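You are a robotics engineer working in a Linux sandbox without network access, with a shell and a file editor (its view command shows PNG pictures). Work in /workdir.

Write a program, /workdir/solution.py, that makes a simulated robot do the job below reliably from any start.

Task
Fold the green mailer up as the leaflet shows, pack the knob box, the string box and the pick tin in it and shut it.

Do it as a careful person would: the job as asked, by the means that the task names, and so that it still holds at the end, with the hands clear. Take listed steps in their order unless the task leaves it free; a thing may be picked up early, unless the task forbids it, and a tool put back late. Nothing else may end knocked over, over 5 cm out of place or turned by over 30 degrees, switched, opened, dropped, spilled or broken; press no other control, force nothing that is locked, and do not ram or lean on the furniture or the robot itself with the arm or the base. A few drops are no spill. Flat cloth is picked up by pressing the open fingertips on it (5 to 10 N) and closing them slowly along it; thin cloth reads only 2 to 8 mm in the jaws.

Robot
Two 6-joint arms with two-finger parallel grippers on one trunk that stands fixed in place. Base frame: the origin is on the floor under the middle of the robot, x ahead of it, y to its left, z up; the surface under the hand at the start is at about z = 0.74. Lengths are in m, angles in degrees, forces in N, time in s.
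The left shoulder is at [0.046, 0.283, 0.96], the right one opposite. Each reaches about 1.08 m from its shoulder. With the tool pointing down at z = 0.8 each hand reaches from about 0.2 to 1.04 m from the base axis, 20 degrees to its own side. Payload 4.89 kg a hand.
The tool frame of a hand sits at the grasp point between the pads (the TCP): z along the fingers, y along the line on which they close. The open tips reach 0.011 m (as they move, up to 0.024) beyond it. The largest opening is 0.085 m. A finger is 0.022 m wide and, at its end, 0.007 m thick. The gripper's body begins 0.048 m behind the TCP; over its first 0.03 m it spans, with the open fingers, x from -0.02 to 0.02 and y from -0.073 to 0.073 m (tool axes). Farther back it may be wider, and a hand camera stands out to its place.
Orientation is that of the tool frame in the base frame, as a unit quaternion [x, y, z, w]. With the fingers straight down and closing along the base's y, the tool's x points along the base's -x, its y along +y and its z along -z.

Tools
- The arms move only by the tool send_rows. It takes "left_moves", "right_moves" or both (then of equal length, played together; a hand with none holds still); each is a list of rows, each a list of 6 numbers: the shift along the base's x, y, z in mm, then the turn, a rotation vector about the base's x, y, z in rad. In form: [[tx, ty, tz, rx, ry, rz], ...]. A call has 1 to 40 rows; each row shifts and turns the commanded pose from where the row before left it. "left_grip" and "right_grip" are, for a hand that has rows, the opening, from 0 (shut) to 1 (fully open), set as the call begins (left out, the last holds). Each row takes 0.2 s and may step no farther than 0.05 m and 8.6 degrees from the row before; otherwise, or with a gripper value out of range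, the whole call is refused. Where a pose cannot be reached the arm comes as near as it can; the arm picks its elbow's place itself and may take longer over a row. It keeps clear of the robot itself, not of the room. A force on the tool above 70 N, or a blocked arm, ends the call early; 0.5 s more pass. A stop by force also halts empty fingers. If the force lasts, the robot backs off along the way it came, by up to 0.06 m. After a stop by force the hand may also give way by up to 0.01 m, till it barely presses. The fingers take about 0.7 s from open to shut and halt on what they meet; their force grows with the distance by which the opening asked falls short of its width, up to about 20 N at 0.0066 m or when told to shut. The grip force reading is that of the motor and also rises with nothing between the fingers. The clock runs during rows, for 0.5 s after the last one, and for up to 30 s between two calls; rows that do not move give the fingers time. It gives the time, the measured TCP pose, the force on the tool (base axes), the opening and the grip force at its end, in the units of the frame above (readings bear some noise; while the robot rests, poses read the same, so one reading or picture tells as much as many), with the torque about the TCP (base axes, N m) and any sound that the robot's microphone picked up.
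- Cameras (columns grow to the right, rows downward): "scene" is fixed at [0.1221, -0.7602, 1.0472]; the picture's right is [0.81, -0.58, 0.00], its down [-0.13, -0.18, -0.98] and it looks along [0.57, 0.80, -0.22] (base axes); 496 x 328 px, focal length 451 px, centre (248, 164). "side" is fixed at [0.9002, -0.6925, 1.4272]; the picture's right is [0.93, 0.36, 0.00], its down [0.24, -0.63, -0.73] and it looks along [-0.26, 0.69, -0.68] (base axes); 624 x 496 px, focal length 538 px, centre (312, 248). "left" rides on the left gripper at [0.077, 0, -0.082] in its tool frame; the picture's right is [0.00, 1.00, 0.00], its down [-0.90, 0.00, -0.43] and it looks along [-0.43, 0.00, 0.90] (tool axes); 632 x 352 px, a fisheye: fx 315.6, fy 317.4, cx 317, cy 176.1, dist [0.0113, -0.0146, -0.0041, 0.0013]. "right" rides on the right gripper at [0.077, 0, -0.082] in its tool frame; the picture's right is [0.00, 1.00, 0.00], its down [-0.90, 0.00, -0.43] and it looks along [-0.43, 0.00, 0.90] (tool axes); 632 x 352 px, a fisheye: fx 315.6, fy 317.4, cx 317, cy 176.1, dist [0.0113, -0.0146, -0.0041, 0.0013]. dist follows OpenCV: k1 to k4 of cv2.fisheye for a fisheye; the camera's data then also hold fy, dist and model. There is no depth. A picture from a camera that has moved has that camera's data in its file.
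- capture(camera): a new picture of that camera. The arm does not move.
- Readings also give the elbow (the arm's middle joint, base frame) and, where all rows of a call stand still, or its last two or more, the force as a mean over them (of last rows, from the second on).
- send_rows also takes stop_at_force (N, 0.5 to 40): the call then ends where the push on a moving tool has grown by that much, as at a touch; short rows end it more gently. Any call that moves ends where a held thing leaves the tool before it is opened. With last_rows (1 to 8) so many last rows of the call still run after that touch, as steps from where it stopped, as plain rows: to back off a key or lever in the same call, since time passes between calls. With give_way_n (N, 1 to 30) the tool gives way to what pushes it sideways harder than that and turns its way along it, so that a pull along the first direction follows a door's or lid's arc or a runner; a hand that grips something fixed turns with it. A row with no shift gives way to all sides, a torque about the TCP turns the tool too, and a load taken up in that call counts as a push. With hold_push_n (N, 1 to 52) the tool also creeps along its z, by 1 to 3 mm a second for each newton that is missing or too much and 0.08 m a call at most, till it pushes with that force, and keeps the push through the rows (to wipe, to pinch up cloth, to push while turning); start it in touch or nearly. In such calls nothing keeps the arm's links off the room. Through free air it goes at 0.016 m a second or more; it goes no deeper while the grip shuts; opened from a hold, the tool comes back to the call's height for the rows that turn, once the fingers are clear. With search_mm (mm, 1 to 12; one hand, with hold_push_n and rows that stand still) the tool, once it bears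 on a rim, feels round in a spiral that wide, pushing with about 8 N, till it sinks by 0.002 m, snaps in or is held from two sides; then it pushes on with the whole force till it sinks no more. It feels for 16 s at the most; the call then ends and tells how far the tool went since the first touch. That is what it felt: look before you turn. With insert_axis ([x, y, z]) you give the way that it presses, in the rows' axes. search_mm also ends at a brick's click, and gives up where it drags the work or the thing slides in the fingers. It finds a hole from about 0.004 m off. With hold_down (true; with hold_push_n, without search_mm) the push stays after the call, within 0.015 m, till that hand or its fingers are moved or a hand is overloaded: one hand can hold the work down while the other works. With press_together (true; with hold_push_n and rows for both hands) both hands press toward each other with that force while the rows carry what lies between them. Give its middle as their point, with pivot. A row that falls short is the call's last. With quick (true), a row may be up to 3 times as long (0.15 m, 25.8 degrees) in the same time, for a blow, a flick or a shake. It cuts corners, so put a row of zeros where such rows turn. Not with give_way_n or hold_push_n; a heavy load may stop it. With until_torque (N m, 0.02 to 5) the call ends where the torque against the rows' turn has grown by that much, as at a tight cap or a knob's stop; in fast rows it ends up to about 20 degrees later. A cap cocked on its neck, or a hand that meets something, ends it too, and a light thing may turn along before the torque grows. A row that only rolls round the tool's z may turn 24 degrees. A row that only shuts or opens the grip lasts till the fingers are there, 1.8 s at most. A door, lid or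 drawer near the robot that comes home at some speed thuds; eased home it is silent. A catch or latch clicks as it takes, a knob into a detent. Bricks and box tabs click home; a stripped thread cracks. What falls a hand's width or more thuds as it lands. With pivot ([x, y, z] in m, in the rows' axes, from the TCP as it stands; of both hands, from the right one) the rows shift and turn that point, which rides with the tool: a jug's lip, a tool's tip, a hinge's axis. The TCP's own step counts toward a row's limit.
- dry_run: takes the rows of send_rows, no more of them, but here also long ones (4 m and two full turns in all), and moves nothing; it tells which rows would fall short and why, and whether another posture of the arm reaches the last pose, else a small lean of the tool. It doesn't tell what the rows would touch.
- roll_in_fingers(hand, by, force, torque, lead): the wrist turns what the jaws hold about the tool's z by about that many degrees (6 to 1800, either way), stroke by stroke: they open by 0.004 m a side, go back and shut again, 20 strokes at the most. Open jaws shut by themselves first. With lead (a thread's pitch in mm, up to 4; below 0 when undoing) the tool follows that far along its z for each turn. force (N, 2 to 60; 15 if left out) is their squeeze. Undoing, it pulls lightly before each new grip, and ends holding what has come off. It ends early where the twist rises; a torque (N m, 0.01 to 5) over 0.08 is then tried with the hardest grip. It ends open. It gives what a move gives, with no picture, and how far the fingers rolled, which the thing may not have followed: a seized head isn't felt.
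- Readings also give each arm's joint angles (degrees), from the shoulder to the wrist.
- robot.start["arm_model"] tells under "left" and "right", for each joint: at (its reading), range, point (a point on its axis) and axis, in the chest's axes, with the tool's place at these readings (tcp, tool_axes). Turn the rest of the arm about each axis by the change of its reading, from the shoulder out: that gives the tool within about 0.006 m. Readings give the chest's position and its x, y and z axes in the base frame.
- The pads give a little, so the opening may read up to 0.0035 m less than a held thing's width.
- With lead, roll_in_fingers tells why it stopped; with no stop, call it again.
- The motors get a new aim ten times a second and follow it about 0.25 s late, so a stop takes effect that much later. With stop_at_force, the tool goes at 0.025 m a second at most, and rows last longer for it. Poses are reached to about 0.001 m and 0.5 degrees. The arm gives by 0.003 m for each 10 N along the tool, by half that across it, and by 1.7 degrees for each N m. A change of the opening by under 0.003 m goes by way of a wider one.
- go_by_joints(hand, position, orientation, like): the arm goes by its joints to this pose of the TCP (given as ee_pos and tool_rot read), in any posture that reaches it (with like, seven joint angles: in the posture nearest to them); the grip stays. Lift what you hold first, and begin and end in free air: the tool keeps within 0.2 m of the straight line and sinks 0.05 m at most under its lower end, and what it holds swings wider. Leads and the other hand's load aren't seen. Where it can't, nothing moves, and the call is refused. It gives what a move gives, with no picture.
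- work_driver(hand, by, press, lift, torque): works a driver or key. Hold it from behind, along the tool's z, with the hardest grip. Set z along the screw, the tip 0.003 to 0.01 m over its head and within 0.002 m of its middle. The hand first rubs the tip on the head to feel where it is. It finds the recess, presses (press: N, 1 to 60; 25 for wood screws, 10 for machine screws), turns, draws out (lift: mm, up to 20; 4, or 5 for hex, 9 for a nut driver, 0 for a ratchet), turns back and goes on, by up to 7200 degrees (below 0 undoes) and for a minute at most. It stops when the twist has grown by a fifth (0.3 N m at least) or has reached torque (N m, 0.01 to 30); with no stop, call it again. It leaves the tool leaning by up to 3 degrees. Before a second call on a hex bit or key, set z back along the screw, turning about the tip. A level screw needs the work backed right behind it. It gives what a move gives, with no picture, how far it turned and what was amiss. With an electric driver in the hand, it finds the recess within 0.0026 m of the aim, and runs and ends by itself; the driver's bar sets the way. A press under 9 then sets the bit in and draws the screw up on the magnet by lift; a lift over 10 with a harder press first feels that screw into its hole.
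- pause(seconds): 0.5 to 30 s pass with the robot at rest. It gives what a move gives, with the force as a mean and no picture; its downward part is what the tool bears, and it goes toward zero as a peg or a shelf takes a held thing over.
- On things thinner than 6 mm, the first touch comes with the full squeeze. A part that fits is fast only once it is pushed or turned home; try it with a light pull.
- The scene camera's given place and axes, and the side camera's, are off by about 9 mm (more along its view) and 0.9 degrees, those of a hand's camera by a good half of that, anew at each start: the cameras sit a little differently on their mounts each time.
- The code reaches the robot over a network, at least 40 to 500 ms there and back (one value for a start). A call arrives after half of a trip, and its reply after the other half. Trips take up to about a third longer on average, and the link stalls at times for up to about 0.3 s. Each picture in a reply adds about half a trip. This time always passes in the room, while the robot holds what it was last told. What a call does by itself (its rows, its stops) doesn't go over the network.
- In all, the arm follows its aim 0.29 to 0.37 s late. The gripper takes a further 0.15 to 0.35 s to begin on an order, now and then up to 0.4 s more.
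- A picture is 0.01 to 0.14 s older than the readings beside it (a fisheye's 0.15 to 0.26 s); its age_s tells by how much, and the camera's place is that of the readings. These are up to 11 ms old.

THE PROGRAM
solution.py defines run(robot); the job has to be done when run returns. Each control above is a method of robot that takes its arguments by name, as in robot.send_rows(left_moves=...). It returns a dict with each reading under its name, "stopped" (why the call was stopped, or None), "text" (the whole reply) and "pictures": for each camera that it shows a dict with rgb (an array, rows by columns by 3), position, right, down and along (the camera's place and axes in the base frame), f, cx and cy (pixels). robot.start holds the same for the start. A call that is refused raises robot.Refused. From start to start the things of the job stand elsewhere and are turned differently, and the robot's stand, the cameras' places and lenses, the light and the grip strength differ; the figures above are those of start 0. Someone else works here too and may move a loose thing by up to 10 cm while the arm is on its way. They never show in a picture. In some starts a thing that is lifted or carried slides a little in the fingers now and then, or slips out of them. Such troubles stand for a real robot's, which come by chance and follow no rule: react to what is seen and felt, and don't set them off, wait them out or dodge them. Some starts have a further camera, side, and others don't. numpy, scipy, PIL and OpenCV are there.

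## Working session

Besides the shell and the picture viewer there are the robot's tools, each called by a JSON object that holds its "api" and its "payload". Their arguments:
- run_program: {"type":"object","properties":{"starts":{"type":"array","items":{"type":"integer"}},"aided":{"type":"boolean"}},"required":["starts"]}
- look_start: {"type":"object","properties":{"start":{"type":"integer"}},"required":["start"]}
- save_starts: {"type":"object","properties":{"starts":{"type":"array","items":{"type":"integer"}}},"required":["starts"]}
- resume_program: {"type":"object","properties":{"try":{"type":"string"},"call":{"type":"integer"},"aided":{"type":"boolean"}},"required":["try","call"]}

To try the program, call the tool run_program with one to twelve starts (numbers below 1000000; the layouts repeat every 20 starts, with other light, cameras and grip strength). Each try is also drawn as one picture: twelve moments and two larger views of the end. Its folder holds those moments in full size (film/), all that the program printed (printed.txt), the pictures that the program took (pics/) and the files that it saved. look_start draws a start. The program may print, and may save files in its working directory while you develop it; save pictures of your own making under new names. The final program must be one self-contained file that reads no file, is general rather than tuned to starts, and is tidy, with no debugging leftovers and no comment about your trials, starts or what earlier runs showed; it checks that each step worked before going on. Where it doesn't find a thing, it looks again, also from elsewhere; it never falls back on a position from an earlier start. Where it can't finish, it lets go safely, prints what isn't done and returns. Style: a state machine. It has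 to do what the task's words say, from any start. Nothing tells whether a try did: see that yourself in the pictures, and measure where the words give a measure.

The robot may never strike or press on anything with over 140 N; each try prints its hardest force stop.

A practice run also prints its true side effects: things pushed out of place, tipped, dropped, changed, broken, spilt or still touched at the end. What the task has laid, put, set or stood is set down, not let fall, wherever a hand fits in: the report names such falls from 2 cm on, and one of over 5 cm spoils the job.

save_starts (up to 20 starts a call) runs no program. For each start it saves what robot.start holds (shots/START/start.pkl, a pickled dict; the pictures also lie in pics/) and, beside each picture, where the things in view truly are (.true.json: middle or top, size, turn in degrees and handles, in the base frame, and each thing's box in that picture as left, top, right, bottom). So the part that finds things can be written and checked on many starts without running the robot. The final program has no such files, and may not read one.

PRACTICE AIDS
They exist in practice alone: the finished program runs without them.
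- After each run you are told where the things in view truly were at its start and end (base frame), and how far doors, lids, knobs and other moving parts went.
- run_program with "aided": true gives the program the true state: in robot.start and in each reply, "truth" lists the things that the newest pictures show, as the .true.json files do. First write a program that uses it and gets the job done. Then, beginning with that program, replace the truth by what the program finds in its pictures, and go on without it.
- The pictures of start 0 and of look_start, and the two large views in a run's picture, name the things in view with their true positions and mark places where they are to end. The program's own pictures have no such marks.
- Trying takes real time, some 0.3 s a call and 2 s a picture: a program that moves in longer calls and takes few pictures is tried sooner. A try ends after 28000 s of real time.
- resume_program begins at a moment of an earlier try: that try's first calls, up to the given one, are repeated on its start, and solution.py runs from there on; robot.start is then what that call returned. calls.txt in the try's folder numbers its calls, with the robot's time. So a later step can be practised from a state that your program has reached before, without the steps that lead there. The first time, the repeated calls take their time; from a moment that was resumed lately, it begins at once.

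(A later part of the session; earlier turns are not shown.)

```bash
cd /workdir/work; ls; wc src/*; cat src/p7_states.py
```

```text
a.png
b.png
bak
cal.pkl
cam.py
dbg.py
e1.py
e_full.py
ed.py
geom.py
ik.py
lib0.py
m_scene0.png
m_scene1.png
m_side0.png
m_side1.png
mk.py
mk.sh
mont.py
pk.sh
rect.py
src
st.py
sw.py
t1.py
t2.py
t3.py
t4.py
t5.py
t6.py
t7.py
t8.py
t9.py
top.py
tv.py
x1.py
   42   179  1217 src/p0_head.py
  118   713  5900 src/p1_model.py
  187  1082  9298 src/p2_vision.py
  149   915  7543 src/p3_table.py
  155   947  8107 src/p4_layout.py
  168   915  8191 src/p5_arms.py
  282  1474 13253 src/p6_job.py
  548  3398 29888 src/p7_states.py
 1649  9623 83397 total


class Job(Workplace):
    """The states of the job. Each looks first, does what is missing and checks the result."""

    attempt = 0

    # ------------------------------------------------------------ getting ready

    def survey(self):
        arms, wider = self.arms, 40 * self.attempt
        arms.move({hand: [(*arms.tip(hand)[:2], 380)] for hand in HANDS}, step=40, rest=0, grip=85)
        views = self.views_from(*({"left": ((x + wider, 120 + wider, z), stance(lean, left)),
                                   "right": ((x + wider, y, z), stance(lean, right))}
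                                  for x, y, z, lean, left, right in (
                                      (420, -280, 400, (18, 0), FORWARD, FORWARD),
                                      (550, -330, 370, (0, 5), (0, 1), (0, -1)),
                                      (580, -220, 370, (0, 0), FORWARD, FORWARD))))
        plan = self.find_blank(views, self.mounts.values())
        self.items = {item: plan.find_item(item) for item in ITEMS}
        for item in ITEMS:
            require(self.items[item] is not None, f"the {item.name} is not to be seen")
        self.layout = Layout(plan, self.mailer.pose, self.items)
        self.route = self.layout.route(self.mailer.pose, self.layout.work_pose(self.items), self.items)

    def find_blank(self, views, mounts=()):
        plan = Plan(views)
        self.mailer = Mailer(plan.find_blank()[0])
        self.mailer.fit(views, mounts=mounts)
        require(self.mailer.fit(views, mounts=mounts) > 0.6, "the flat mailer is not to be seen")
        return plan

    def clear_space(self):
        layout, goal = self.layout, self.route[-1]
        needed = np.vstack([layout.swept(self.route), placed(NEEDS_ROOM, goal)])
        self.arms.go("right", ((480, -430, 300), stance(camera=FORWARD)), step=40, rest=0)
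        for item in ITEMS:
            gap = layout.distance_to([footprint(item, self.items[item])])
            if layout.in_the_way(gap, needed, self.mailer.pose) or layout.least(gap, placed(NEEDS_ROOM, goal)) < 9:
                pose = layout.parking_pose(item, self.items, needed, goal)
                height = self.pick(item, 0, self.grip_margin())
                rotation = stance(camera=-heading(pose[2]))
                self.carry(item, ((*pose[:2], height + 38), rotation), (*pose[:2], height + 14))
                self.set_down(item, pose[:2], height, rotation)
                self.items[item] = pose
                self.arms.go("left", (*pose[:2], 90))
                require(fit_item(item, [self.capture("left")], pose[:2]) is not None,
                        f"the {item.name} is not where it was put")

    def grip_margin(self):
        return (8, 8, 4)[self.attempt % 3]

    def place_blank(self):
        """Slide and turn the blank to its work pose, stroke by stroke, under two fingertips."""
        via, goal = placed(PIVOT, self.route[1]), self.route[-1]
        for _ in range(7):
            pose = self.look_at_blank()
            pose[2] = self.route[0][2] + wrap(pose[2] - self.route[0][2])
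            left_to_turn = goal[2] - pose[2]
            if abs(left_to_turn) < 3 and np.linalg.norm(pose[:2] - goal[:2]) < 9:
                return
            spots, turn = choose_spots(pose[2], left_to_turn)
            stations = [pose]
            if abs(left_to_turn) > 15:
                stations += [pose_about(via, pose[2]), pose_about(via, pose[2] + turn)]
            if abs(left_to_turn - turn) < 1 or len(stations) == 1:
                stations.append(goal)
            self.slide_blank(dict(zip(HANDS, spots)), stations)
            self.route[0] = stations[-1]
        raise StepFailed("the mailer does not follow the fingers")

    def look_at_blank(self):
        x, y = placed(PIVOT, self.mailer.pose)
        self.find_blank(self.views_from({
            hand: ((min(x, 640), y - 170 * side, 230), stance((8, -12 * side), FORWARD))
            for hand, side in SIDE_OF.items()}))
        return self.mailer.pose.copy()

    def slide_blank(self, spots, stations):
        arms = self.arms

        def over_spot(hand, pose, height):
            """Close to its arm's base the hand leans away, or the elbow would fold too far."""
            spot = placed(spots[hand], pose)
            lean = np.interp(np.linalg.norm(spot - ARM_BASE[hand]), [260, 380], [18, -4])
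            rotation = stance((lean, -8 * SIDE_OF[hand]), FORWARD)
            return (*spot, height + tip_extent(rotation, UP)), rotation

        for heights, step in (((68, 16), 30), ((1.3,), 4)):
            for hand in HANDS:
                arms.use_tip(hand)
                arms.resync(hand)
            arms.move({hand: [over_spot(hand, stations[0], z) for z in heights] for hand in HANDS}, step, grip=0)
        there = self.mailer.fit([self.capture(hand) for hand in HANDS]) > 0.4
        if there and np.linalg.norm(self.mailer.pose[:2] - stations[0][:2]) < 10:
            require(arms.press({hand: (ANY, ANY, 18) for hand in HANDS}, stride=4, tolerance=5),
                    "the fingers do not bear on the mailer")
            poses = [pose for a, b in zip(stations, stations[1:]) for pose in between(a, b)[1:]]
            level = {hand: arms.aim(hand)[0][2] - tip_extent(arms.aim(hand)[1], UP) for hand in HANDS}
            arms.move({hand: [over_spot(hand, pose, level[hand]) for pose in poses] for hand in HANDS}, step=4.5)
            self.mailer.pose = stations[-1].copy()
        arms.move({hand: [arms.aim(hand)[0] + (0, 0, 40)] for hand in HANDS}, rest=0)

    def fetch_items(self):
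        """The right hand draws in whatever lies too far off for the left one."""
        arms, rotation = self.arms, stance((-25, 0), FORWARD)
        for item in [item for item in ITEMS if not within_reach(self.items[item], 10)]:
            arms.use_tip("right")
            for force in (5, 8, None):
                arms.hop("right", (*self.items[item][:2], 80), rotation, 150, grip=0)
                pose = Plan([self.capture("right")]).find_item(item)
                require(pose is not None, f"the {item.name} is not where it was seen")
                self.items[item] = pose
                if force is None or within_reach(pose, 10):
                    break
                place = self.layout.nearer_place(item, self.items, self.mailer.pose)
                self.drag("right", (pose[0] + 10, pose[1], item.height), place - pose[:2], force)
                self.items[item][:2] = place
            arms.shift("right", (0, 0, 70), rest=0)
            require(within_reach(pose, 10), f"the {item.name} is out of reach")

    def calibrate(self):
        """Refine both cameras' mounts and the blank's pose from close views all round it."""
        self.in_place = True
        places = [lambda s: ((150 * s, 20, 200), stance((0, 14))),
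                  lambda s: ((170 * s, 70, 190), stance((0, 0), (s, 0.5))), standby]
        views = self.views_from(*({hand: place(side) for hand, side in SIDE_OF.items()} for place in places))
        self.find_blank(views, self.mounts.values())

    # ------------------------------------------------------------ long walls

    def lift_edge(self, side, panel, edge, length, push, angle):
        """Get a flat flap off the table: push on its cut edge and draw that up along its arc."""
        hand, arms, rotation = HAND_ON[side], self.arms, stance()
        inward = -np.array([*SHAPE.panels[SHAPE.index[panel]].outward, 0.0])
        spot = np.array([*edge, 0]) - inward * (tip_extent(rotation, inward) + 4)
        arms.use_tip(hand)
        arms.hop(hand, spot + (0, 0, 10), rotation, 70, grip=0)
        arms.settle(hand, spot + (0, 0, 0.3), rotation, step=3)
        arms.press({hand: (ANY, ANY, 3)}, tolerance=1.5)
        arms.press({hand: np.where(inward, -push * inward, (ANY, ANY, 2))}, 2.5, 1.7, rounds=10)
        start = arms.aim(hand)[0]
        arc = [start + inward * length * (1 - cos) + (0, 0, 0.6 + length * sin)
               for cos, sin in heading(np.linspace(0, angle, 13)[1:])]
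        arms.go(hand, *arc, rest=3)
        arms.go(hand, (*(start - 8 * inward)[:2], arc[-1][2]), step=8)

    def crease(self, hand, outward):
        """Press a long wall that is folded inward down till its crease is set."""
        arms = self.arms
        corners = arms.aim(hand)[1].apply([(x, y, 0) for x in (-11, 11) for y in (-7, 7)])
        for _ in range(9):
            tip, force = arms.tip(hand), arms.force(hand)
            _, y, z = (tip + corners).T
            angle = np.degrees(np.arctan2(z - 3.1, y * outward - 51.6)).max()
            if angle > 160 or force[2] > 34:
                return
            slide = 0.2 * (force[1] - 0.25 * outward * force[2]) - outward * np.clip(tip[1] * outward - 6.6, 0, 2.5)
            arms.shift(hand, (0.2 * force[0], slide, -np.clip(0.7 * (161 - angle), 2.5, 6)), step=3, rest=3)

    def fold_front(self):
        arms, folds, rotation = self.arms, self.mailer.folds, stance((15, 0))
        self.steady(RIGHT, floor_hold(0, 32, (-25, 5), 8), {"front": (0, 104)})
        if folds["front"] < 14:
            self.lift_edge(RIGHT, "front", (28, -112.2), 60.5, 18, 50)
            self.inspect(RIGHT, {"front": (0, 50)})
            require(folds["front"] >= 14, "the front wall did not come off the table")
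        self.hold(LEFT, floor_hold(0, 32, (-25, 5), 3))

        def wall(angles, radius):
            return [on_flap((60, -51.6, 1.5), (0, -1, 0), UP, a, radius, rotation) for a in angles]

        under = min(20, self.mailer.point("front", 0, -112)[2] - 4)
        arms.go("right", ((150, -138, 70), rotation), (60, -138, 50), (60, -135, under))
        arms.go("right", (60, -115, under), (60, -100, 32), (60, -85, 42),
                *wall(np.linspace(80, 137, 9), 50), step=8, rest=3)
        self.crease("right", -1)
        arms.go("right", *wall(np.linspace(140, 75, 8), 46), (60, -110, 60), (170, -100, 90), rest=0)
        folds.update({"front": 90, ("front ear", RIGHT): -38, ("front ear", LEFT): -38})
        self.inspect(RIGHT, {"front": (10, 104)})
        require(folds["front"] > 82, "the front wall does not stand")

    def bend_tuck(self):
        """Give the tuck flap its bend; it is then also the handle by which the lid is raised."""
        arms, folds = self.arms, self.mailer.folds
        self.steady(RIGHT, floor_hold(-25, 140, (-25, -5), -8), {"tuck": (0, 70)})
        if folds["tuck"] < 14:
            arms.go("right", (180, 267, 90), rest=0)
            self.lift_edge(RIGHT, "tuck", (0, 267), 54.5, 17, 50)
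            arms.go("right", (180, 267, 90), rest=0)
            self.inspect(RIGHT, {"tuck": (0, 50)})
            require(folds["tuck"] >= 14, "the tuck flap did not come off the table")
        self.hold(LEFT, floor_hold(-25, 140, (-25, -5), -2))
        under = min(17, self.mailer.point("tuck", 0, 267)[2] - 4)
        arms.go("right", ((180, 280, 90), stance()), (0, 286, 45), rest=0)
        arms.go("right", (0, 284, under), (0, 270, under), (0, 256, 29), (0, 242, 37),
                on_flap((0, 212.3, 1.5), (0, 1, 0), UP, 92, 38, stance()), step=6, rest=3)
        arms.go("right", (0, 240, 38), (0, 255, 38), (0, 275, 38), (180, 267, 90), rest=0)
        self.inspect(RIGHT, {"tuck": (0, 70)})
        require(folds["tuck"] > 36, "the tuck flap did not take its bend")

    def raise_back(self):
        arms, folds = self.arms, self.mailer.folds

        def hook(angles):
            arm = (0, 161.5 - 2 * self.attempt, 25)
            return [(0, 62.6, 1.5) + Rotation.from_euler("x", a, degrees=True).apply(arm) for a in angles]

        self.steady(RIGHT, floor_hold(-15, -8, (-25, -12), -2), {"back": (0, 50)})
        if folds["back"] < 24:
            arms.go("right", ((180, 280, 90), stance()), (0, 280, 28), rest=0)
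            arms.go("right", *hook(np.linspace(folds["back"], 80, 17)), step=8, rest=3)
            arms.go("right", *hook(np.linspace(75, 38, 8)))
            arms.shift("right", (0, 45, 15), step=8, rest=0)
            arms.go("right", (200, 220, 150), (210, 30, 140), rest=0)
            self.inspect(RIGHT, {"back": (0, 50)})
        require(folds["back"] >= 24, "the back wall did not come off the table")

    def fold_back(self):
        arms, folds = self.arms, self.mailer.folds
        first, last = stance((10, 10)), stance((10, 24))

        def wall(angle, radius=138, rotation=first):
            return on_flap((20, 51.6, 1.5), (0, 1, 0), UP, angle, radius, rotation)

        if folds["back"] < 45:  # The lid's weight would tip the mailer over while no hand is on it.
            self.hold(RIGHT, flap_hold(RIGHT)._replace(force=(ANY, ANY, 10)))
        self.steady(RIGHT, flap_hold(LEFT), {"back": (14, 100)})
        corner = [(20, *((60.6, -20.5) + 161 * heading(a))) for a in np.linspace(22, 80, 9)]
        arms.go("right", (210, 30, 140), ((200, 235, 140), first), (20, 235, 120), *corner,
                *map(wall, np.linspace(88, 143, 9)), rest=3)
        arms.go("right", *[wall(143 - 6 * t, 138 - 88 * t, blend(first, last, 1.5 * t))
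                           for t in np.linspace(0, 1, 12)], rest=3)
        self.crease("right", 1)
        arms.go("right", *[wall(137, 138 - 88 * t, blend(first, last, 1.5 * t)) for t in np.linspace(1, 0, 8)],
                *map(wall, np.linspace(130, 80, 8)), (20, 95, 235), (200, 60, 235), rest=0)
        folds.update({"back": 88, "lid": 0, ("back ear", RIGHT): -30, ("back ear", LEFT): -30})
        self.inspect(RIGHT, {"back": (14, 104), "front": (60, 104)})
        require(folds["back"] > 77, "the back wall does not stand")

    # ------------------------------------------------------------ ears and side walls

    def fold_ears(self, side):
        hand, arms, folds = HAND_ON[side], self.arms, self.mailer.folds

        def back_ear(angle):
            rotation = stance((45 * side, np.interp(angle, [0, 90], [5, -20])))
            return on_flap((95 * side, 51.6, 14), (side, 0, 0), (0, -1, 0), angle, 33, rotation)

        def front_ear(angle):
            rotation = stance(heading(angle)[::-1] * [25 * side, -8])
            return on_flap((95 * side, -51.6, 12), (side, 0, 0), (0, 1, 0), angle, 33, rotation)

        self.inspect(side)
        for name, ear, approach in (
            ("back ear", back_ear, [((200 * side, 115, 60), back_ear(-60)[1]), (120 * side, 115, 20)]),
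            ("front ear", front_ear, [((170 * side, -110, 70), stance()),
                                      ((110 * side, -115, 30), front_ear(-60)[1])]),
< truncated lines 305-313 >
...), panel: (-60, 120)})
            require(82 < folds[panel] < 108, f"a {name} does not stay folded in")

    def square_walls(self, side):
        """Stand both long walls upright, so that the side wall fits between them."""
        hand, arms, mailer = HAND_ON[side], self.arms, self.mailer
        for extra in (0, 2, 4, None):
            self.steady(side, inside_hold(-side), {"back": (70, 100), "front": (70, 100)})
            wing = mailer.point("lid", 0, 175)[1]
            if (mailer.folds["front"] > 87.5 and 50 < wing < 57) or extra is None:
                break
            if mailer.folds["front"] <= 87.5:
                arms.go(hand, ((170 * side, -90, 70), stance((25 * side, -10))), (76 * side, -90, 50),
                        (76 * side, -70, 50))
                arms.go(hand, (76 * side, -60.5 + extra, 50), step=2, touch=2.5)
                arms.go(hand, (76 * side, -90, 50), (190 * side, -90, 80), rest=0)
            if not 50 < wing < 57:
                start, end = (100, 65.5 - extra) if wing > 54 else (20, 40.5 + extra)
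                arms.go(hand, ((200 * side, start, 125), stance((55 * side, 0))), (120 * side, start, 125),
                        (120 * side, (start + end) / 2, 125))
                arms.settle(hand, (120 * side, end, 125), stance((55 * side, 0)), step=3, rest=3)
                arms.go(hand, (120 * side, (start + end) / 2, 125), (200 * side, (start + end) / 2, 125), rest=0)
        require(min(mailer.folds["front"], mailer.folds["back"]) > 85, "the long walls do not stay upright")

    def fold_side(self, side):
        hand, arms, folds = HAND_ON[side], self.arms, self.mailer.folds
        outer, top, inner = ((name, side) for name in ("outer", "top", "inner"))

        def leaning(angle):
            return Rotation.from_euler("y", angle * side, degrees=True) * stance((0, -10))

        def about_hinge(angle, radius):
            x, z = (98.3, 1.5) + radius * heading(angle)
            return (x * side, -8, z), leaning(55)

        self.inspect(side)
        self.square_walls(side)
        if folds.get(outer, 0) < 25 and self.mailer.point(inner, 226 * side, 0)[2] < 11:
            self.lift_edge(side, inner, (225.6 * side, -25), 60, 10, 57)
            self.inspect(side, {inner: (0, 50)})
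            require(folds[inner] > 9, "the side wall did not come off the table")
        arms.go(hand, ((250 * side, -8, 40), leaning(55)), rest=0)
        if folds.get(outer, 0) < 25:
            arms.go(hand, (244 * side, -8, 19), (240 * side, -8, 11),
                    *[about_hinge(a, np.interp(a, [4, 10, 25, 80], [119, 113, 108, 100]))
                      for a in np.linspace(4, 90, 16)], about_hinge(70, 105), about_hinge(45, 115), rest=0)
        arms.go(hand, *map(about_hinge, (25, 12, 14), (115, 95, 58)),
                *[about_hinge(a, 52) for a in np.linspace(18, 78, 10)], (115 * side, -8, 42), rest=0)
        outer_finger = np.sign(leaning(0).apply([0, 1, 0])[0]) * side
        arms.use_tip(hand, 28, 14 * outer_finger)
        arms.go(hand, (124 * side, -8, 34), rest=5, grip=28)
        arms.resync(hand)
        roll = ((121, 49, 55), (102, 50, 55), (101, 45, 45), (101, 36, 42), (100.5, 21, 0))
        arms.go(hand, *[((x * side, -8, z), leaning(lean)) for x, z, lean in roll], step=4, turn=4, rest=3)
        clicks = arms.clicks
        for _ in range(4):  # Lift the tab over the floor, then draw it down into its slot.
            for opening, height in ((28, 21), (18, 25), (12, 28), (0, 28), (0, 17), (22, 20)):
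                arms.use_tip(hand, max(opening, 9), max(opening, 9.6) / 2 * outer_finger)
                arms.go(hand, (100 * side, -8, height), step=2, rest=4, grip=opening)
            if arms.clicks > clicks:
                break
        self.press_tab_home(side)
        folds.update({outer: 90, top: 88, inner: 92} if arms.clicks > clicks else {top: 45, inner: 65})
        self.inspect(side, {outer: (30, 96)})
        require(arms.clicks > clicks and folds[outer] > 84, "the side wall did not lock")

    def press_tab_home(self, side):
        hand, arms = HAND_ON[side], self.arms
        arms.use_tip(hand)
        arms.go(hand, (95 * side, -8, 80), (130 * side, -30, 85), rest=0)
        arms.go(hand, ((130 * side, -30, 85), stance((0, -10), (side, 0))), (93 * side, -15, 80),
                (93 * side, -15, 72), grip=0)
        arms.resync(hand)
        for height in (66, 64, 62, 60):
            arms.go(hand, (93 * side, -15, height), step=2, rest=3)
            if arms.force(hand)[2] > 9:
                break
        arms.go(hand, (93 * side, -15, 80), (160 * side, -35, 100), rest=0)

    # ------------------------------------------------------------ packing

    @staticmethod
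    def way_in(x):
        """Past the front wall and under the tuck flap, down into the mailer."""
        steep = stance((0, -30))
        return [((x, -30, 92), steep), ((x, -4, 80), steep), ((x, -2, 50), steep), ((x, 1, 34), stance((0, -22)))]

    def look_inside(self, item):
        """The item's pose in the mailer, or None if it is not seen there."""
        self.arms.use_tip("left")
        self.arms.go("left", ((self.arms.tip("left")[0], -40, 150), stance((0, -15))),
                     ((0, -22, 150), stance()), grip=0)
        view = self.capture("left")
        require(self.mailer.follow([view]), "the mailer cannot be made out")
        view.clear[:] = 1  # The fingers hide none of the floor, and an item in its shade is as dark as they.
        pose = Plan([view]).find_item(item)
        self.arms.go("left", ((0, -35, 140), stance((0, -28))), rest=0)
        if pose is not None:
            self.items[item] = pose
            if np.all(abs(self.item_pose(item)[:2]) < (90, 50)):
                return self.item_pose(item)
        return None

    def pose_inside(self, item):
        pose = self.look_inside(item)
        require(pose is not None, f"the {item.name} is not in the mailer")
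        return pose

    def watch_from_aside(self):
        self.inspect(RIGHT)
        self.arms.go("right", ((270, -60, 140), stance((15, -12))))

    def pack(self, item, end):
        """Set the item down in the mailer and push it to that end (0: leave it in the middle)."""
        arms = self.arms
        self.watch_from_aside()
        if not self.attempt or self.look_inside(item) is None:
            x = 20 * end if end else (self.gap[LEFT] + self.gap[RIGHT]) / 2
            height = self.pick(item, 22, self.grip_margin())
            point, rotation = arms.aim("left")
            self.carry(item, *self.detour(point, rotation, point[2])[::-1], ((-260, -30, point[2]), stance((0, -22))))
            require(self.mailer.follow([self.capture("right")]), "the mailer cannot be made out")
            self.carry(item, (-170, -30, point[2]))
            self.carry(item, ((-150, -30, 92), stance((0, -30))), *self.way_in(x))
            self.set_down(item, (x, 1), height + CARD, stance((0, -22)))
            arms.go("left", *self.way_in(x)[::-1], rest=0)
        pose = self.pose_inside(item)
        if end:
            self.push_to_end(item, pose, end)
        arms.go("left", (-170, -40, 130), rest=0)

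    def push_to_end(self, item, pose, end):
        arms = self.arms
        square = stance((0, -22), heading(-90 - 11 * end))  # Sets the finger's sloping back along the item.
        for _ in range(3):
            if pose[0] * end + item.width / 2 > 73:
                break
            start, stop = pose[0] - end * (item.width / 2 + 20), end * (66 - item.width)
            y = np.clip(pose[1] + 4, 0, 12)
            arms.go("left", *self.way_in(start), ((start, y, 12), square))
            arms.settle("left", (stop, y, 12), square, step=5)
            arms.go("left", (stop - 5 * end, y, 12), *self.way_in(stop - 5 * end)[::-1], rest=0)
            pose = self.pose_inside(item)
        self.gap[end] = end * (footprint(item, pose)[:, 0] * end).min()
        require(self.gap[end] * end > 22, f"the {item.name} leaves no room in the middle")

    def close_up(self):
        """Draw the outer items toward the middle one, for the lid's wings come down beside them."""
        if self.attempt:
            self.watch_from_aside()
        for item, end in ((STRING_BOX, RIGHT), (PICK_TIN, LEFT)):
            for force in (5, 4, 7, None):
                pose = self.pose_inside(item)
                reach = (footprint(item, pose)[:, 0] * end).max()
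                if reach < 76 or force is None:
                    break
                x, by = pose[0] - 10 * end, end * (69 - reach)
                self.arms.go("left", *self.way_in(x), rest=0)
                self.drag("left", (x, np.clip(pose[1] + 8, 0, 14), CARD + item.height), (by, 0), force)
                self.arms.go("left", *self.way_in(x + by)[::-1], rest=0)
            require(reach < 82, f"the {item.name} lies in the way of the lid")
        self.arms.go("left", (-170, -40, 130), rest=0)

    # ------------------------------------------------------------ closing

    def fold_wing(self, side):
        hand, arms, folds, panel = HAND_ON[side], self.arms, self.mailer.folds, ("wing", side)

        def wing(angle):
            rotation = stance((55 * side, np.interp(angle, [0, 90], [5, -25])))
            return on_flap((87.1 * side, 51.6, 112), (side, 0, 0), (0, -1, 0), angle, 38, rotation)

        self.inspect(side)
        self.steady(side, pinch_hold(-side), {panel: (-20, 120)})
        for bend in (180, 186, 192):
            if folds[panel] > 88:
                break
            arms.go(hand, ((200 * side, -30, 130), stance((30 * side, 0))), ((200 * side, 95, 125), wing(-25)[1]),
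                    (125 * side, 95, 115), *map(wing, np.linspace(-25, bend, 22)), rest=3)
            arms.go(hand, *map(wing, np.linspace(bend, 70, 8)), (170 * side, 0, 120), rest=0)
            self.inspect(side, {panel: (-20, 120)})
        require(85 < folds[panel] < 110, "a wing of the lid does not stay folded in")

    def shut(self):
        """Take the tuck flap between the open fingers, lead it in behind the front wall and press."""
        arms, folds, gap = self.arms, self.mailer.folds, 34

        def leaning(angle):
            return stance((0, -angle), (1, 0))

        def on_lid(angle, radius):
            return np.array([0, *((50.5, 62.4) + radius * heading(90 + angle))])

        def on_tuck(lid, tuck, lean):
            return on_flap(on_lid(lid, 99.8), UP, (0, -1, 0), lid + tuck, 31, leaning(lean), 7)

        far_finger = np.sign(leaning(0).apply([0, 1, 0])[1])
        self.mailer.fit(self.inspect(LEFT) + self.inspect(RIGHT))
        if folds["lid"] < 60:
            self.steady(RIGHT, rim_hold(LEFT))
            arms.use_tip("right", gap, -far_finger * (gap / 2 + 3.5))
            arms.go("right", ((190, 0, 240), leaning(0)), (0, 50, 240), on_tuck(-5, 22, 0), on_tuck(0, 47, 0),
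                    grip=gap)
            arms.resync("right")
            arms.go("right", *map(on_tuck, (4, 8, 20, 35, 48, 58, 66), (70, 90, 95, 104, 120, 121, 121),
                                  (0, 5, 5, 10, 18, 28, 35)), step=3.5, rest=3)
            arms.use_tip("right", gap, far_finger * gap / 2)
            arms.go("right", (on_lid(69, 72), leaning(15)), (on_lid(73, 84), leaning(0)), step=3, turn=4)
        else:
            arms.use_tip("right", gap, far_finger * gap / 2)
            arms.go("right", ((190, -33, 140), leaning(0)), (0, -33, 140), (0, -33, 115), grip=gap)
        arms.settle("right", (0, -33, 60), leaning(0), step=2, touch=12)
        down = arms.tip("right")[2] < 66
        arms.go("right", (0, -33, 90), step=15, rest=0)
        if down and self.holds:  # The tuck flap has pushed the front wall out on its way down.
            arms.go("right", (35, -80, 85), (35, -80, 52), (35, -73, 52), step=15)
            arms.settle("right", (35, -61, 52), leaning(0), step=2, touch=3)
            arms.go("right", (35, -80, 52), (35, -80, 100), step=15, rest=0)
        arms.go("right", (35, -45, 115), (130, -33, 125), rest=0)
        self.stand_by(LEFT)
        require(self.lid_lies_flat() and down, "the lid does not stay shut")

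    def lid_lies_flat(self):
        """Whether no card is seen to stand up over the far front corner of the box."""
        mailer, shut = self.mailer, {"front": 88, "back": 90, "lid": 90, "tuck": 115}
        mailer.folds.update(shut)
        view = self.inspect(RIGHT, {"lid": (0, 94)})[0]
        if mailer.folds["lid"] < 60:
            return False
        mailer.folds.update(shut)
        mailer.fit([view])
        above = np.array([(*p, 75) for p in placed(lattice(-86, -80, -48, -40, 3), mailer.pose)])
        return sample(view.green, view.project(above)).mean() < 0.4


State = namedtuple("State", "goal action tries")
STATES = (
    State("find the mailer and the parts", Job.survey, 3),
    State("make room for the work", Job.clear_space, 6),
    State("turn the mailer to the robot", Job.place_blank, 5),
    State("bring the parts within reach", Job.fetch_items, 2),
    State("measure the mailer's place", Job.calibrate, 2),
    State("fold up the front wall", Job.fold_front, 4),
    State("bend the tuck flap", Job.bend_tuck, 4),
    State("raise the back wall", Job.raise_back, 3),
    State("fold up the back wall", Job.fold_back, 3),
    State("fold in the right ears", lambda job: job.fold_ears(RIGHT), 3),
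    State("fold in the left ears", lambda job: job.fold_ears(LEFT), 3),
    State("lock the right side wall", lambda job: job.fold_side(RIGHT), 4),
    State("lock the left side wall", lambda job: job.fold_side(LEFT), 4),
    State("pack the string box", lambda job: job.pack(STRING_BOX, RIGHT), 6),
    State("pack the pick tin", lambda job: job.pack(PICK_TIN, LEFT), 6),
    State("pack the knob box", lambda job: job.pack(KNOB_BOX, 0), 6),
    State("make room for the lid's wings", Job.close_up, 2),
    State("fold in the right wing", lambda job: job.fold_wing(RIGHT), 3),
    State("fold in the left wing", lambda job: job.fold_wing(LEFT), 3),
    State("shut the lid", Job.shut, 3),
)


def work_through(job, index=0):
    """Run the states in turn, each again where it fails; gives the states that are not done."""
    while index < len(STATES) and job.attempt < STATES[index].tries:
        try:
            STATES[index].action(job)
            index, job.attempt = index + 1, 0
        except StepFailed as failure:
            print(f"Could not {STATES[index].goal}: {failure}.")
            job.attempt += 1
            try:
                job.back_off(let_go=job.attempt == STATES[index].tries)
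            except StepFailed as trouble:
                print(f"Could not take the hands away: {trouble}.")
    return STATES[index:]


def run(robot):
    undone = work_through(Job(robot))
    if undone:
        print("Not done: " + ", ".join(state.goal for state in undone) + ".")
    else:
        print("The mailer is folded, packed and shut.")
```

```bash
cd /workdir/work; cat src/p5_arms.py src/p6_job.py
```

```text
# ---------------------------------------------------------------- moving the hands

def stance(lean=(0, 0), camera=(0, -1)):
    """Fingers down with the camera on that side, the hand leaning toward x and y by `lean`."""
    x, z = unit([*camera, 0]), np.array([0, 0, -1.0])
    upright = Rotation.from_matrix(np.array([x, np.cross(z, x), z]).T)
    return Rotation.from_rotvec(np.radians([-lean[1], lean[0], 0])) * upright


def blend(a, b, part):
    return Rotation.from_rotvec((b * a.inv()).as_rotvec() * min(part, 1)) * a


def tip_extent(rotation, direction, thickness=14):
    """How far the fingertips stand out from their middle in that direction."""
    return abs(rotation.inv().apply(direction)) @ [11, thickness / 2, 0]


class Arms:
    """Moves the fingertips along paths that are given in the frame that `frame()` tells."""

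    def __init__(self, robot, frame):
        self.robot, self.frame, self.reading = robot, frame, robot.start
        self.sent = {hand: self.tcp(hand) for hand in HANDS}
        self.offset, self.clicks = {}, 0
        for hand in HANDS:
            self.use_tip(hand, 85)

    def use_tip(self, hand, opening=0, aside=0):
        """Steer by the point level with the tips at that opening, `aside` along the jaws' line."""
        self.offset[hand] = np.array([0, aside, np.sqrt(57.5 ** 2 - (opening / 2 - 5.7) ** 2) - 33.2])

    def tcp(self, hand):
        return (np.array(self.reading[hand + "_ee_pos"]) * 1000 - TABLE_TOP,
                Rotation.from_quat(self.reading[hand + "_tool_rot"]))

    def axes(self):
        x, y, yaw = self.frame()
        return np.array([x, y, 0]), Rotation.from_euler("z", yaw, degrees=True)

    def local(self, hand, pose):
        origin, turn = self.axes()
        return turn.inv().apply(pose[0] + pose[1].apply(self.offset[hand]) - origin), turn.inv() * pose[1]

    def tip(self, hand):
        return self.local(hand, self.tcp(hand))[0]

    def aim(self, hand):
        return self.local(hand, self.sent[hand])

    def force(self, hand):
        force = self.reading.get(hand + "_mean force", self.reading[hand + "_force"])
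        return self.axes()[1].inv().apply(force)

    def opening(self, hand):
        return self.reading[hand + "_gripper_width"] * 1000

    def resync(self, hand):
        """Count further moves from where the hand is, rather than from where it was sent."""
        self.sent[hand] = self.tcp(hand)

    def poses(self, paths, step, turn):
        """TCP poses, one for each row, along paths of points or (point, rotation) pairs."""
        origin, axes = self.axes()
        now, poses = {hand: self.aim(hand) for hand in paths}, {hand: [] for hand in paths}
        for i in range(max(map(len, paths.values()))):
            goals, count = {}, 1
            for hand, path in paths.items():
                goal = path[min(i, len(path) - 1)]
                point, rotation = goal if len(goal) == 2 else (goal, now[hand][1])
                goals[hand] = np.array(point, float), rotation
                count = max(count, np.ceil(np.linalg.norm(point - now[hand][0]) / step - 1e-6),
                            np.ceil(np.degrees((rotation * now[hand][1].inv()).magnitude()) / turn))
            for hand, (point, rotation) in now.items():
                for part in np.arange(1, count + 1) / count:
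                    tool = axes * blend(rotation, goals[hand][1], part)
                    tip = origin + axes.apply(point + (goals[hand][0] - point) * part)
                    poses[hand].append((tip - tool.apply(self.offset[hand]), tool))
            now = goals
        return poses

    def move(self, paths, step=30, turn=7, rest=2, grip=None, touch=None, carrying=False, resumes=4):
        """Run the hands' paths together; tells whether they ran to the end.

        They end early at a touch of that many N, or where a carried thing leaves the fingers.
        After a stop that did not hinder these hands, they go on from where they are.
        """
        options = {} if touch is None else {"stop_at_force": touch}
        if grip is not None:
            options.update({hand + "_grip": min(1.0, grip / 85) for hand in paths})
        poses = {hand: row + row[-1:] * rest for hand, row in self.poses(paths, step, turn).items()}
        for first in range(0, len(next(iter(poses.values()))), 40):
            batch = {hand: row[first:first + 40] for hand, row in poses.items()}
            if self.send(batch, options):
                continue
            lost = "left the tool" in self.reading["text"]
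            reason = self.reading["stopped"]
            self.renew_holds(paths)
            if (carrying and lost) or touch is not None:
                return False
            hindered = any(hand + " hand" in reason or np.linalg.norm(self.force(hand)) > 10 for hand in paths)
            if (hindered and not lost) or not resumes:
                raise StepFailed(f"a move was stopped ({reason})")
            done = first + np.argmin(sum(np.linalg.norm([p - self.sent[hand][0] for p, _ in row], axis=1)
                                         for hand, row in batch.items()))
            return self.move({hand: [self.local(hand, pose) for pose in row[done:]]
                              for hand, row in poses.items()}, step + 1, turn + 1, 1, grip,
                             carrying=carrying, resumes=resumes - 1)
        for hand in paths:
            if np.linalg.norm(self.tip(hand) - self.aim(hand)[0]) > 15 + np.linalg.norm(self.force(hand)):
                self.resync(hand)
                raise StepFailed(f"the {hand} hand did not get where it was sent")
        return True

    def send(self, poses, options):
        rows = {hand + "_moves": [[*map(float, b[0] - a[0]), *map(float, (b[1] * a[1].inv()).as_rotvec())]
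                                  for a, b in zip([self.sent[hand]] + row, row)]
                for hand, row in poses.items()}
        try:
            self.reading = self.robot.send_rows(**rows, **options)
        except self.robot.Refused as refusal:
            raise StepFailed(f"a move was refused ({refusal})") from refusal
        self.sent.update({hand: row[-1] for hand, row in poses.items()})
        self.clicks += "click" in self.reading["text"]
        return not self.reading["stopped"]

    def renew_holds(self, stopped_hands):
        """A stop takes the push off both hands: send the one that stood still back to its aim."""
        still = {hand: [self.aim(hand)] for hand in HANDS if hand not in stopped_hands
                 and np.linalg.norm(self.tip(hand) - self.aim(hand)[0]) > 3}
        for tries_left in (2, 1, 0):
            for hand in HANDS:
                self.resync(hand)
            if not (still and tries_left) or self.send(self.poses(still, 4, 7), {}):
                return

    def go(self, hand, *path, **how):
        return self.move({hand: path}, **how)

    def shift(self, hand, by, **how):
        return self.go(hand, self.aim(hand)[0] + by, **how)

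    def set_grip(self, hand, opening):
        self.shift(hand, (0, 0, 0), rest=5, grip=opening)

    def settle(self, hand, point, rotation, **how):
        self.resync(hand)
        return self.go(hand, (point, rotation), **how)

    def hop(self, hand, point, rotation, height, **how):
        """Rise to that height, cross over and come down on the point."""
        upright = self.aim(hand)[1]
        self.resync(hand)
        x, y, z = self.tip(hand)
        self.go(hand, ((x, y, max(z, height)), upright), ((*point[:2], height), rotation), point, **how)

    def press(self, wanted, stride=3, tolerance=2, rounds=4):
        """Step until the forces on the hands are as wanted (nan: any); tells whether they are."""
        for left in range(rounds, -1, -1):
            errors = {hand: np.nan_to_num(self.force(hand) - force) for hand, force in wanted.items()}
            if max(abs(error).max() for error in errors.values()) < tolerance:
                return True
            if left:
                self.move({hand: [self.aim(hand)[0] + np.clip(error * [0.25, 0.25, 0.3], -stride, stride)]
                           for hand, error in errors.items()}, rest=3)
        return False


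# ---------------------------------------------------------------- the job

ANY = np.nan
RIGHT, LEFT = 1, -1
HAND_ON = {RIGHT: "right", LEFT: "left"}
SIDE_OF = {"right": RIGHT, "left": LEFT}
FORWARD = (-1, 0)
Hold = namedtuple("Hold", "way spot rotation opening force")


def floor_hold(x, y, lean, pull):
    """The left fingertips on the open blank, drawing it against the other hand's push."""
    return Hold([((x, y, 70), stance(lean))], (x, y, CARD), stance(lean), 0, (0, pull, 38))


def flap_hold(side):
    """Open fingers on the flat side wall."""
    rotation = stance((28 * side, 0), (side, 0))
    return Hold([((205 * side, -10, 70), rotation), ((155 * side, 0, 35), rotation)],
                (150 * side, 0, CARD), rotation, 85, (0, 0, 36))


def inside_hold(side):
    """Fingertips on the floor between the standing walls."""
    x, entry, rotation = 33 * side, stance((8 * side, -26)), stance((8 * side, -18))
    return Hold([((160 * side, -35, 95), entry), ((x, -30, 90), entry), ((x, -14, 66), entry)],
                (x, -8, CARD), rotation, 0, (4 * side, 0, 35))


def pinch_hold(side):
    """The finished side wall between the fingers."""
    rotation = stance((0, -18))
    return Hold([((190 * side, -50, 100), rotation), ((95 * side, -38, 80), rotation)],
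                (95 * side, -26, 40), rotation, 34, (0, 0, 20))


def rim_hold(side):
    """Open fingers on top of the finished side wall, out of the lid's way."""
    rotation = stance((18 * side, 0), (side, 0))
    return Hold([((190 * side, -20, 110), rotation), ((101.5 * side, -3, 85), rotation)],
                (101.5 * side, -3, 61), rotation, 70, (0, 0, 22))


def on_flap(hinge, flat, upward, angle, radius, rotation, thickness=14):
    """Waypoint with the fingertips on the back of a flap that is folded by that angle."""
    cos, sin = heading(angle)
    along = np.multiply(flat, cos) + np.multiply(upward, sin)
    normal = np.multiply(upward, cos) - np.multiply(flat, sin)
    return hinge + along * radius - normal * (CARD / 2 + tip_extent(rotation, normal, thickness)), rotation


def standby(side):
    """From here a hand is clear of the mailer at every stage and sees its own half of it."""
    return (190 * side, -30, 125), stance((15 * side, -12))


def require(condition, complaint):
    if not condition:
        raise StepFailed(complaint)


class Workplace:
    """What is known about the table, and the ways to look at, hold and carry the things on it."""

    def __init__(self, robot):
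        self.robot = robot
        self.mailer = self.layout = self.route = self.load = None
        self.in_place = False
        self.arms = Arms(robot, self.frame)
        self.mounts = {hand: np.zeros(6) for hand in HANDS}
        self.items, self.holds, self.gap = {}, {}, {}

    def frame(self):
        return self.mailer.pose if self.in_place else np.zeros(3)

    def capture(self, hand):
        return View(self.robot.capture(camera=hand)["pictures"][hand], hand, self.mounts[hand])

    def views_from(self, *places):
        views = []
        for place in places:
            self.arms.move({hand: [pose] for hand, pose in place.items()}, step=40)
            views += [self.capture(hand) for hand in place]
        return views

    def inspect(self, side, ranges=None):
        """Go to standby and bring the belief up to date; `ranges` bounds the creases in doubt."""
        hand, mailer, ranges = HAND_ON[side], self.mailer, ranges or {}
        self.release(hand)
        doubtful, views = SHAPE.borne_by(ranges), []
        for place in (standby(side), ((230 * side, -50, 220), stance((20 * side, -5)))):
            if np.linalg.norm(self.arms.tip(hand) - place[0]) > 12 or self.arms.opening(hand) > 2:
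                self.arms.use_tip(hand)
                self.arms.settle(hand, *place, grip=0)
            views.append(self.capture(hand))
            mailer.follow(views, doubtful)
            mailer.fit(views, self.loose_creases(), without=doubtful)
            seen = [mailer.measure(views, name, *limits) for name, limits in ranges.items()]
            if mailer.fit(views, self.loose_creases()) > 0.55 and all(seen):
                return views
        raise StepFailed("the mailer cannot be made out")

    def loose_creases(self):
        folds = self.mailer.folds
        locked = [(name, side) for side in HAND_ON if folds.get(("inner", side), 0) > 85
                  for name in ("front ear", "back ear", "top", "inner")]
        return [name for name in folds if name not in locked]

    def holding(self, hand, hold):
        return (hand in self.holds and self.holds[hand].spot == hold.spot
                and np.linalg.norm((self.arms.tip(hand) - hold.spot) * [1, 1, 0.5]) < 8.5)

    def hold(self, side, hold):
        hand, arms = HAND_ON[side], self.arms
        if not self.holding(hand, hold):
            self.release(hand)
            pinch = hold.spot == pinch_hold(side).spot
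            arms.use_tip(hand, 9 if pinch else hold.opening)
            arms.resync(hand)
            self.holds[hand] = hold
            arms.go(hand, *hold.way, (np.add(hold.spot, (0, 0, 14)), hold.rotation), grip=hold.opening)
            corner = 0 if pinch else tip_extent(hold.rotation, UP) - 2.5
            arms.settle(hand, np.add(hold.spot, (0, 0, corner)), hold.rotation, step=5)
            if pinch:
                arms.set_grip(hand, 0)
            else:
                arms.press({hand: (ANY, ANY, 10)}, tolerance=6)
            if abs(arms.opening(hand) - (10 if pinch else hold.opening)) > 4:
                self.release(hand)
                raise StepFailed("the fingers missed their place on the mailer")
        arms.press({hand: hold.force}, stride=6, tolerance=3, rounds=5)
        if arms.force(hand)[2] < 0.5 * hold.force[2]:
            self.release(hand)
            raise StepFailed("the mailer is not held down")

    def steady(self, side, hold, ranges=None):
        """Hold the mailer down with the other hand, and look at it with the hand on this side."""
        for _ in range(5):
            self.hold(-side, hold)
            self.inspect(side, ranges)
            if self.holding(HAND_ON[-side], hold):
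                way_back = unplaced(self.route[-1][:2], self.mailer.pose)
                if np.linalg.norm(way_back) < 30 or hold.spot == rim_hold(-side).spot:
                    return
                self.arms.move({hand: [self.arms.aim(hand)[0] + (*way_back, 0)] for hand in HANDS}, step=4)
                self.mailer.pose[:2] = self.route[-1][:2]
        raise StepFailed("the mailer does not stay under the fingers")

    def release(self, hand):
        hold, arms = self.holds.pop(hand, None), self.arms
        if hold:
            arms.press({hand: (0, 0, min(5, arms.force(hand)[2]))}, stride=12, tolerance=4, rounds=2)
            if arms.opening(hand) < hold.opening - 10:
                arms.set_grip(hand, hold.opening)
            arms.go(hand, arms.aim(hand)[0] + (0, 0, 14), *hold.way[::-1])

    def stand_by(self, side):
        hand = HAND_ON[side]
        self.release(hand)
        self.arms.use_tip(hand)
        self.arms.settle(hand, *standby(side), grip=0)

    def back_off(self, let_go):
        """Take the free hands up off the work and then, if told to let go, a holding hand too."""
        arms, load, self.load = self.arms, self.load, None
        if load and abs(arms.opening("left") - load.width) < 4:
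            self.set_down(load, arms.tip("left")[:2], grip_height(load), arms.aim("left")[1])
        for hand in sorted(HANDS, key=lambda h: h in self.holds):
            if hand not in self.holds:
                rotation = arms.aim(hand)[1]
                arms.resync(hand)
                x, y, z = arms.tip(hand)
                arms.go(hand, (x, y, z), ((x, y, max(z, 85)), rotation), step=15, grip=arms.opening(hand) + 10)
                if self.in_place:
                    arms.go(hand, (230 * SIDE_OF[hand], y if y > 30 else min(y, -35), max(z, 100)))
            if self.in_place and (let_go or hand not in self.holds):
                self.stand_by(SIDE_OF[hand])

    def search_item(self, item):
        """Look for the item over the whole table, from more and more places."""
        self.arms.shift("left", (0, 0, max(0, 260 - self.arms.tip("left")[2])))
        self.in_place, was_in_place, views = False, self.in_place, []
        try:
            for x, y in ((500, 150), (680, 150), (400, 250), (520, -60), (680, -80)):
                views += self.views_from({"left": ((x, y, 330), stance((10, 0), FORWARD))})
                pose = Plan(views).find_item(item)
                if pose is not None:
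                    self.items[item] = pose
                    return
        finally:
            self.in_place = was_in_place
        raise StepFailed(f"the {item.name} is not to be seen")

    def item_pose(self, item):
        pose, frame = self.items[item], self.frame()
        return np.array([*unplaced(pose[:2], frame), pose[2] - frame[2]])

    def grip_side(self, item, lean):
        """The end of the item over which the hand can lean."""
        pose = self.item_pose(item)

        def cost(end):
            hand = pose[:2] + np.outer([60, 100, 140], end)
            by_lid = self.in_place and np.any(np.all(abs(hand - [0, 15]) < [175, 85], 1))
            return (placed(end, (0, 0, self.frame()[2])) @ [1, -0.3] + 5 * by_lid
                    + 5 * (self.layout.least(self.layout.headroom, placed(hand, self.frame())) < 30)
                    + 20 * (not within_reach(placed(hand[0], self.frame())))
                    + 0.4 * too_close("left", placed(pose[:2] + 5 * lean * end, self.frame()), 305))

        return min(heading(pose[2] + np.array([0, 180])), key=cost)

    def detour(self, point, rotation, height):
        """Way from beside the mailer to a point, turning the hand where the lid is far off."""
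        way = [((-300, -20, height), rotation)] if self.in_place else []
        if self.in_place and point[0] > -260:
            way.append(((-300, point[1], height), rotation))
        return way

    def pick(self, item, lean, margin):
        """Grip the item across its width with the left hand and lift it a little."""
        arms, first = self.arms, True
        arms.use_tip("left", item.width)
        for _ in range(5):
            end, before = self.grip_side(item, lean), self.items[item]
            rotation, spot = stance(end * lean, end), self.item_pose(item)[:2] + 4 * end
            turned = (rotation * arms.aim("left")[1].inv()).magnitude() > 0.6
            way = self.detour(spot, rotation, 100) if first or turned else []
            if way:
                way = self.detour(arms.tip("left") * [1, not first, 1], arms.aim("left")[1],
                                  max(100, arms.tip("left")[2]))[::-1] + way
            arms.resync("left")
            arms.go("left", *way, ((*spot, 90), rotation), (*spot, 48), grip=item.width + 2 * margin)
            pose, first = Plan([self.capture("left")]).find_item(item), False
            if pose is None:
                self.search_item(item)
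                continue
            self.items[item] = pose
            if np.linalg.norm(pose[:2] - before[:2]) < 15 and abs(wrap(2 * (pose[2] - before[2]))) < 24:
                break
        else:
            raise StepFailed(f"the {item.name} is not where it was seen")
        along = heading(self.item_pose(item)[2])
        end = along * np.sign(along @ end)
        rotation, spot = stance(end * lean, end), self.item_pose(item)[:2] + 4 * end
        arms.settle("left", (*spot, item.height + 12), rotation)
        reached = arms.settle("left", (*spot, grip_height(item)), rotation, step=5, touch=8)
        if reached or arms.tip("left")[2] < grip_height(item) + 3:
            arms.set_grip("left", 0)
        height = arms.tip("left")[2]
        require(abs(arms.opening("left") - item.width) < 3.5, f"the {item.name} was missed")
        self.load = item
        self.carry(item, (*spot, height + 38))
        return height

    def carry(self, item, *path, **how):
        arrived = self.arms.go("left", *path, carrying=True, **how)
        require(abs(self.arms.opening("left") - item.width) < 4 and (arrived or "touch" in how),
                f"the {item.name} left the fingers")
        return arrived

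    def drag(self, hand, spot, by, force=5):
        """Press the shut fingertips on an item's top at that spot and draw it along."""
        arms, rotation = self.arms, self.arms.aim(hand)[1]
        touching = np.add(spot, (0, 0, tip_extent(rotation, UP) - 1))
        arms.go(hand, touching + (0, 0, 8))
        arms.settle(hand, touching, rotation, step=3, rest=3)
        arms.press({hand: (ANY, ANY, force)}, tolerance=1.5)
        arms.shift(hand, (*by, 0), step=2.5)
        arms.shift(hand, (0, 0, 8), rest=0)

    def set_down(self, item, spot, height, rotation):
        """Lower the item till it bears on what is under it, and open the fingers."""
        self.arms.resync("left")
        self.carry(item, ((*spot, height + 7), rotation), (*spot, height - 2), step=3, touch=3)
        self.arms.set_grip("left", item.width + 8)
        self.load = None


def grip_height(item):
    return max(7, item.height - 13)
```

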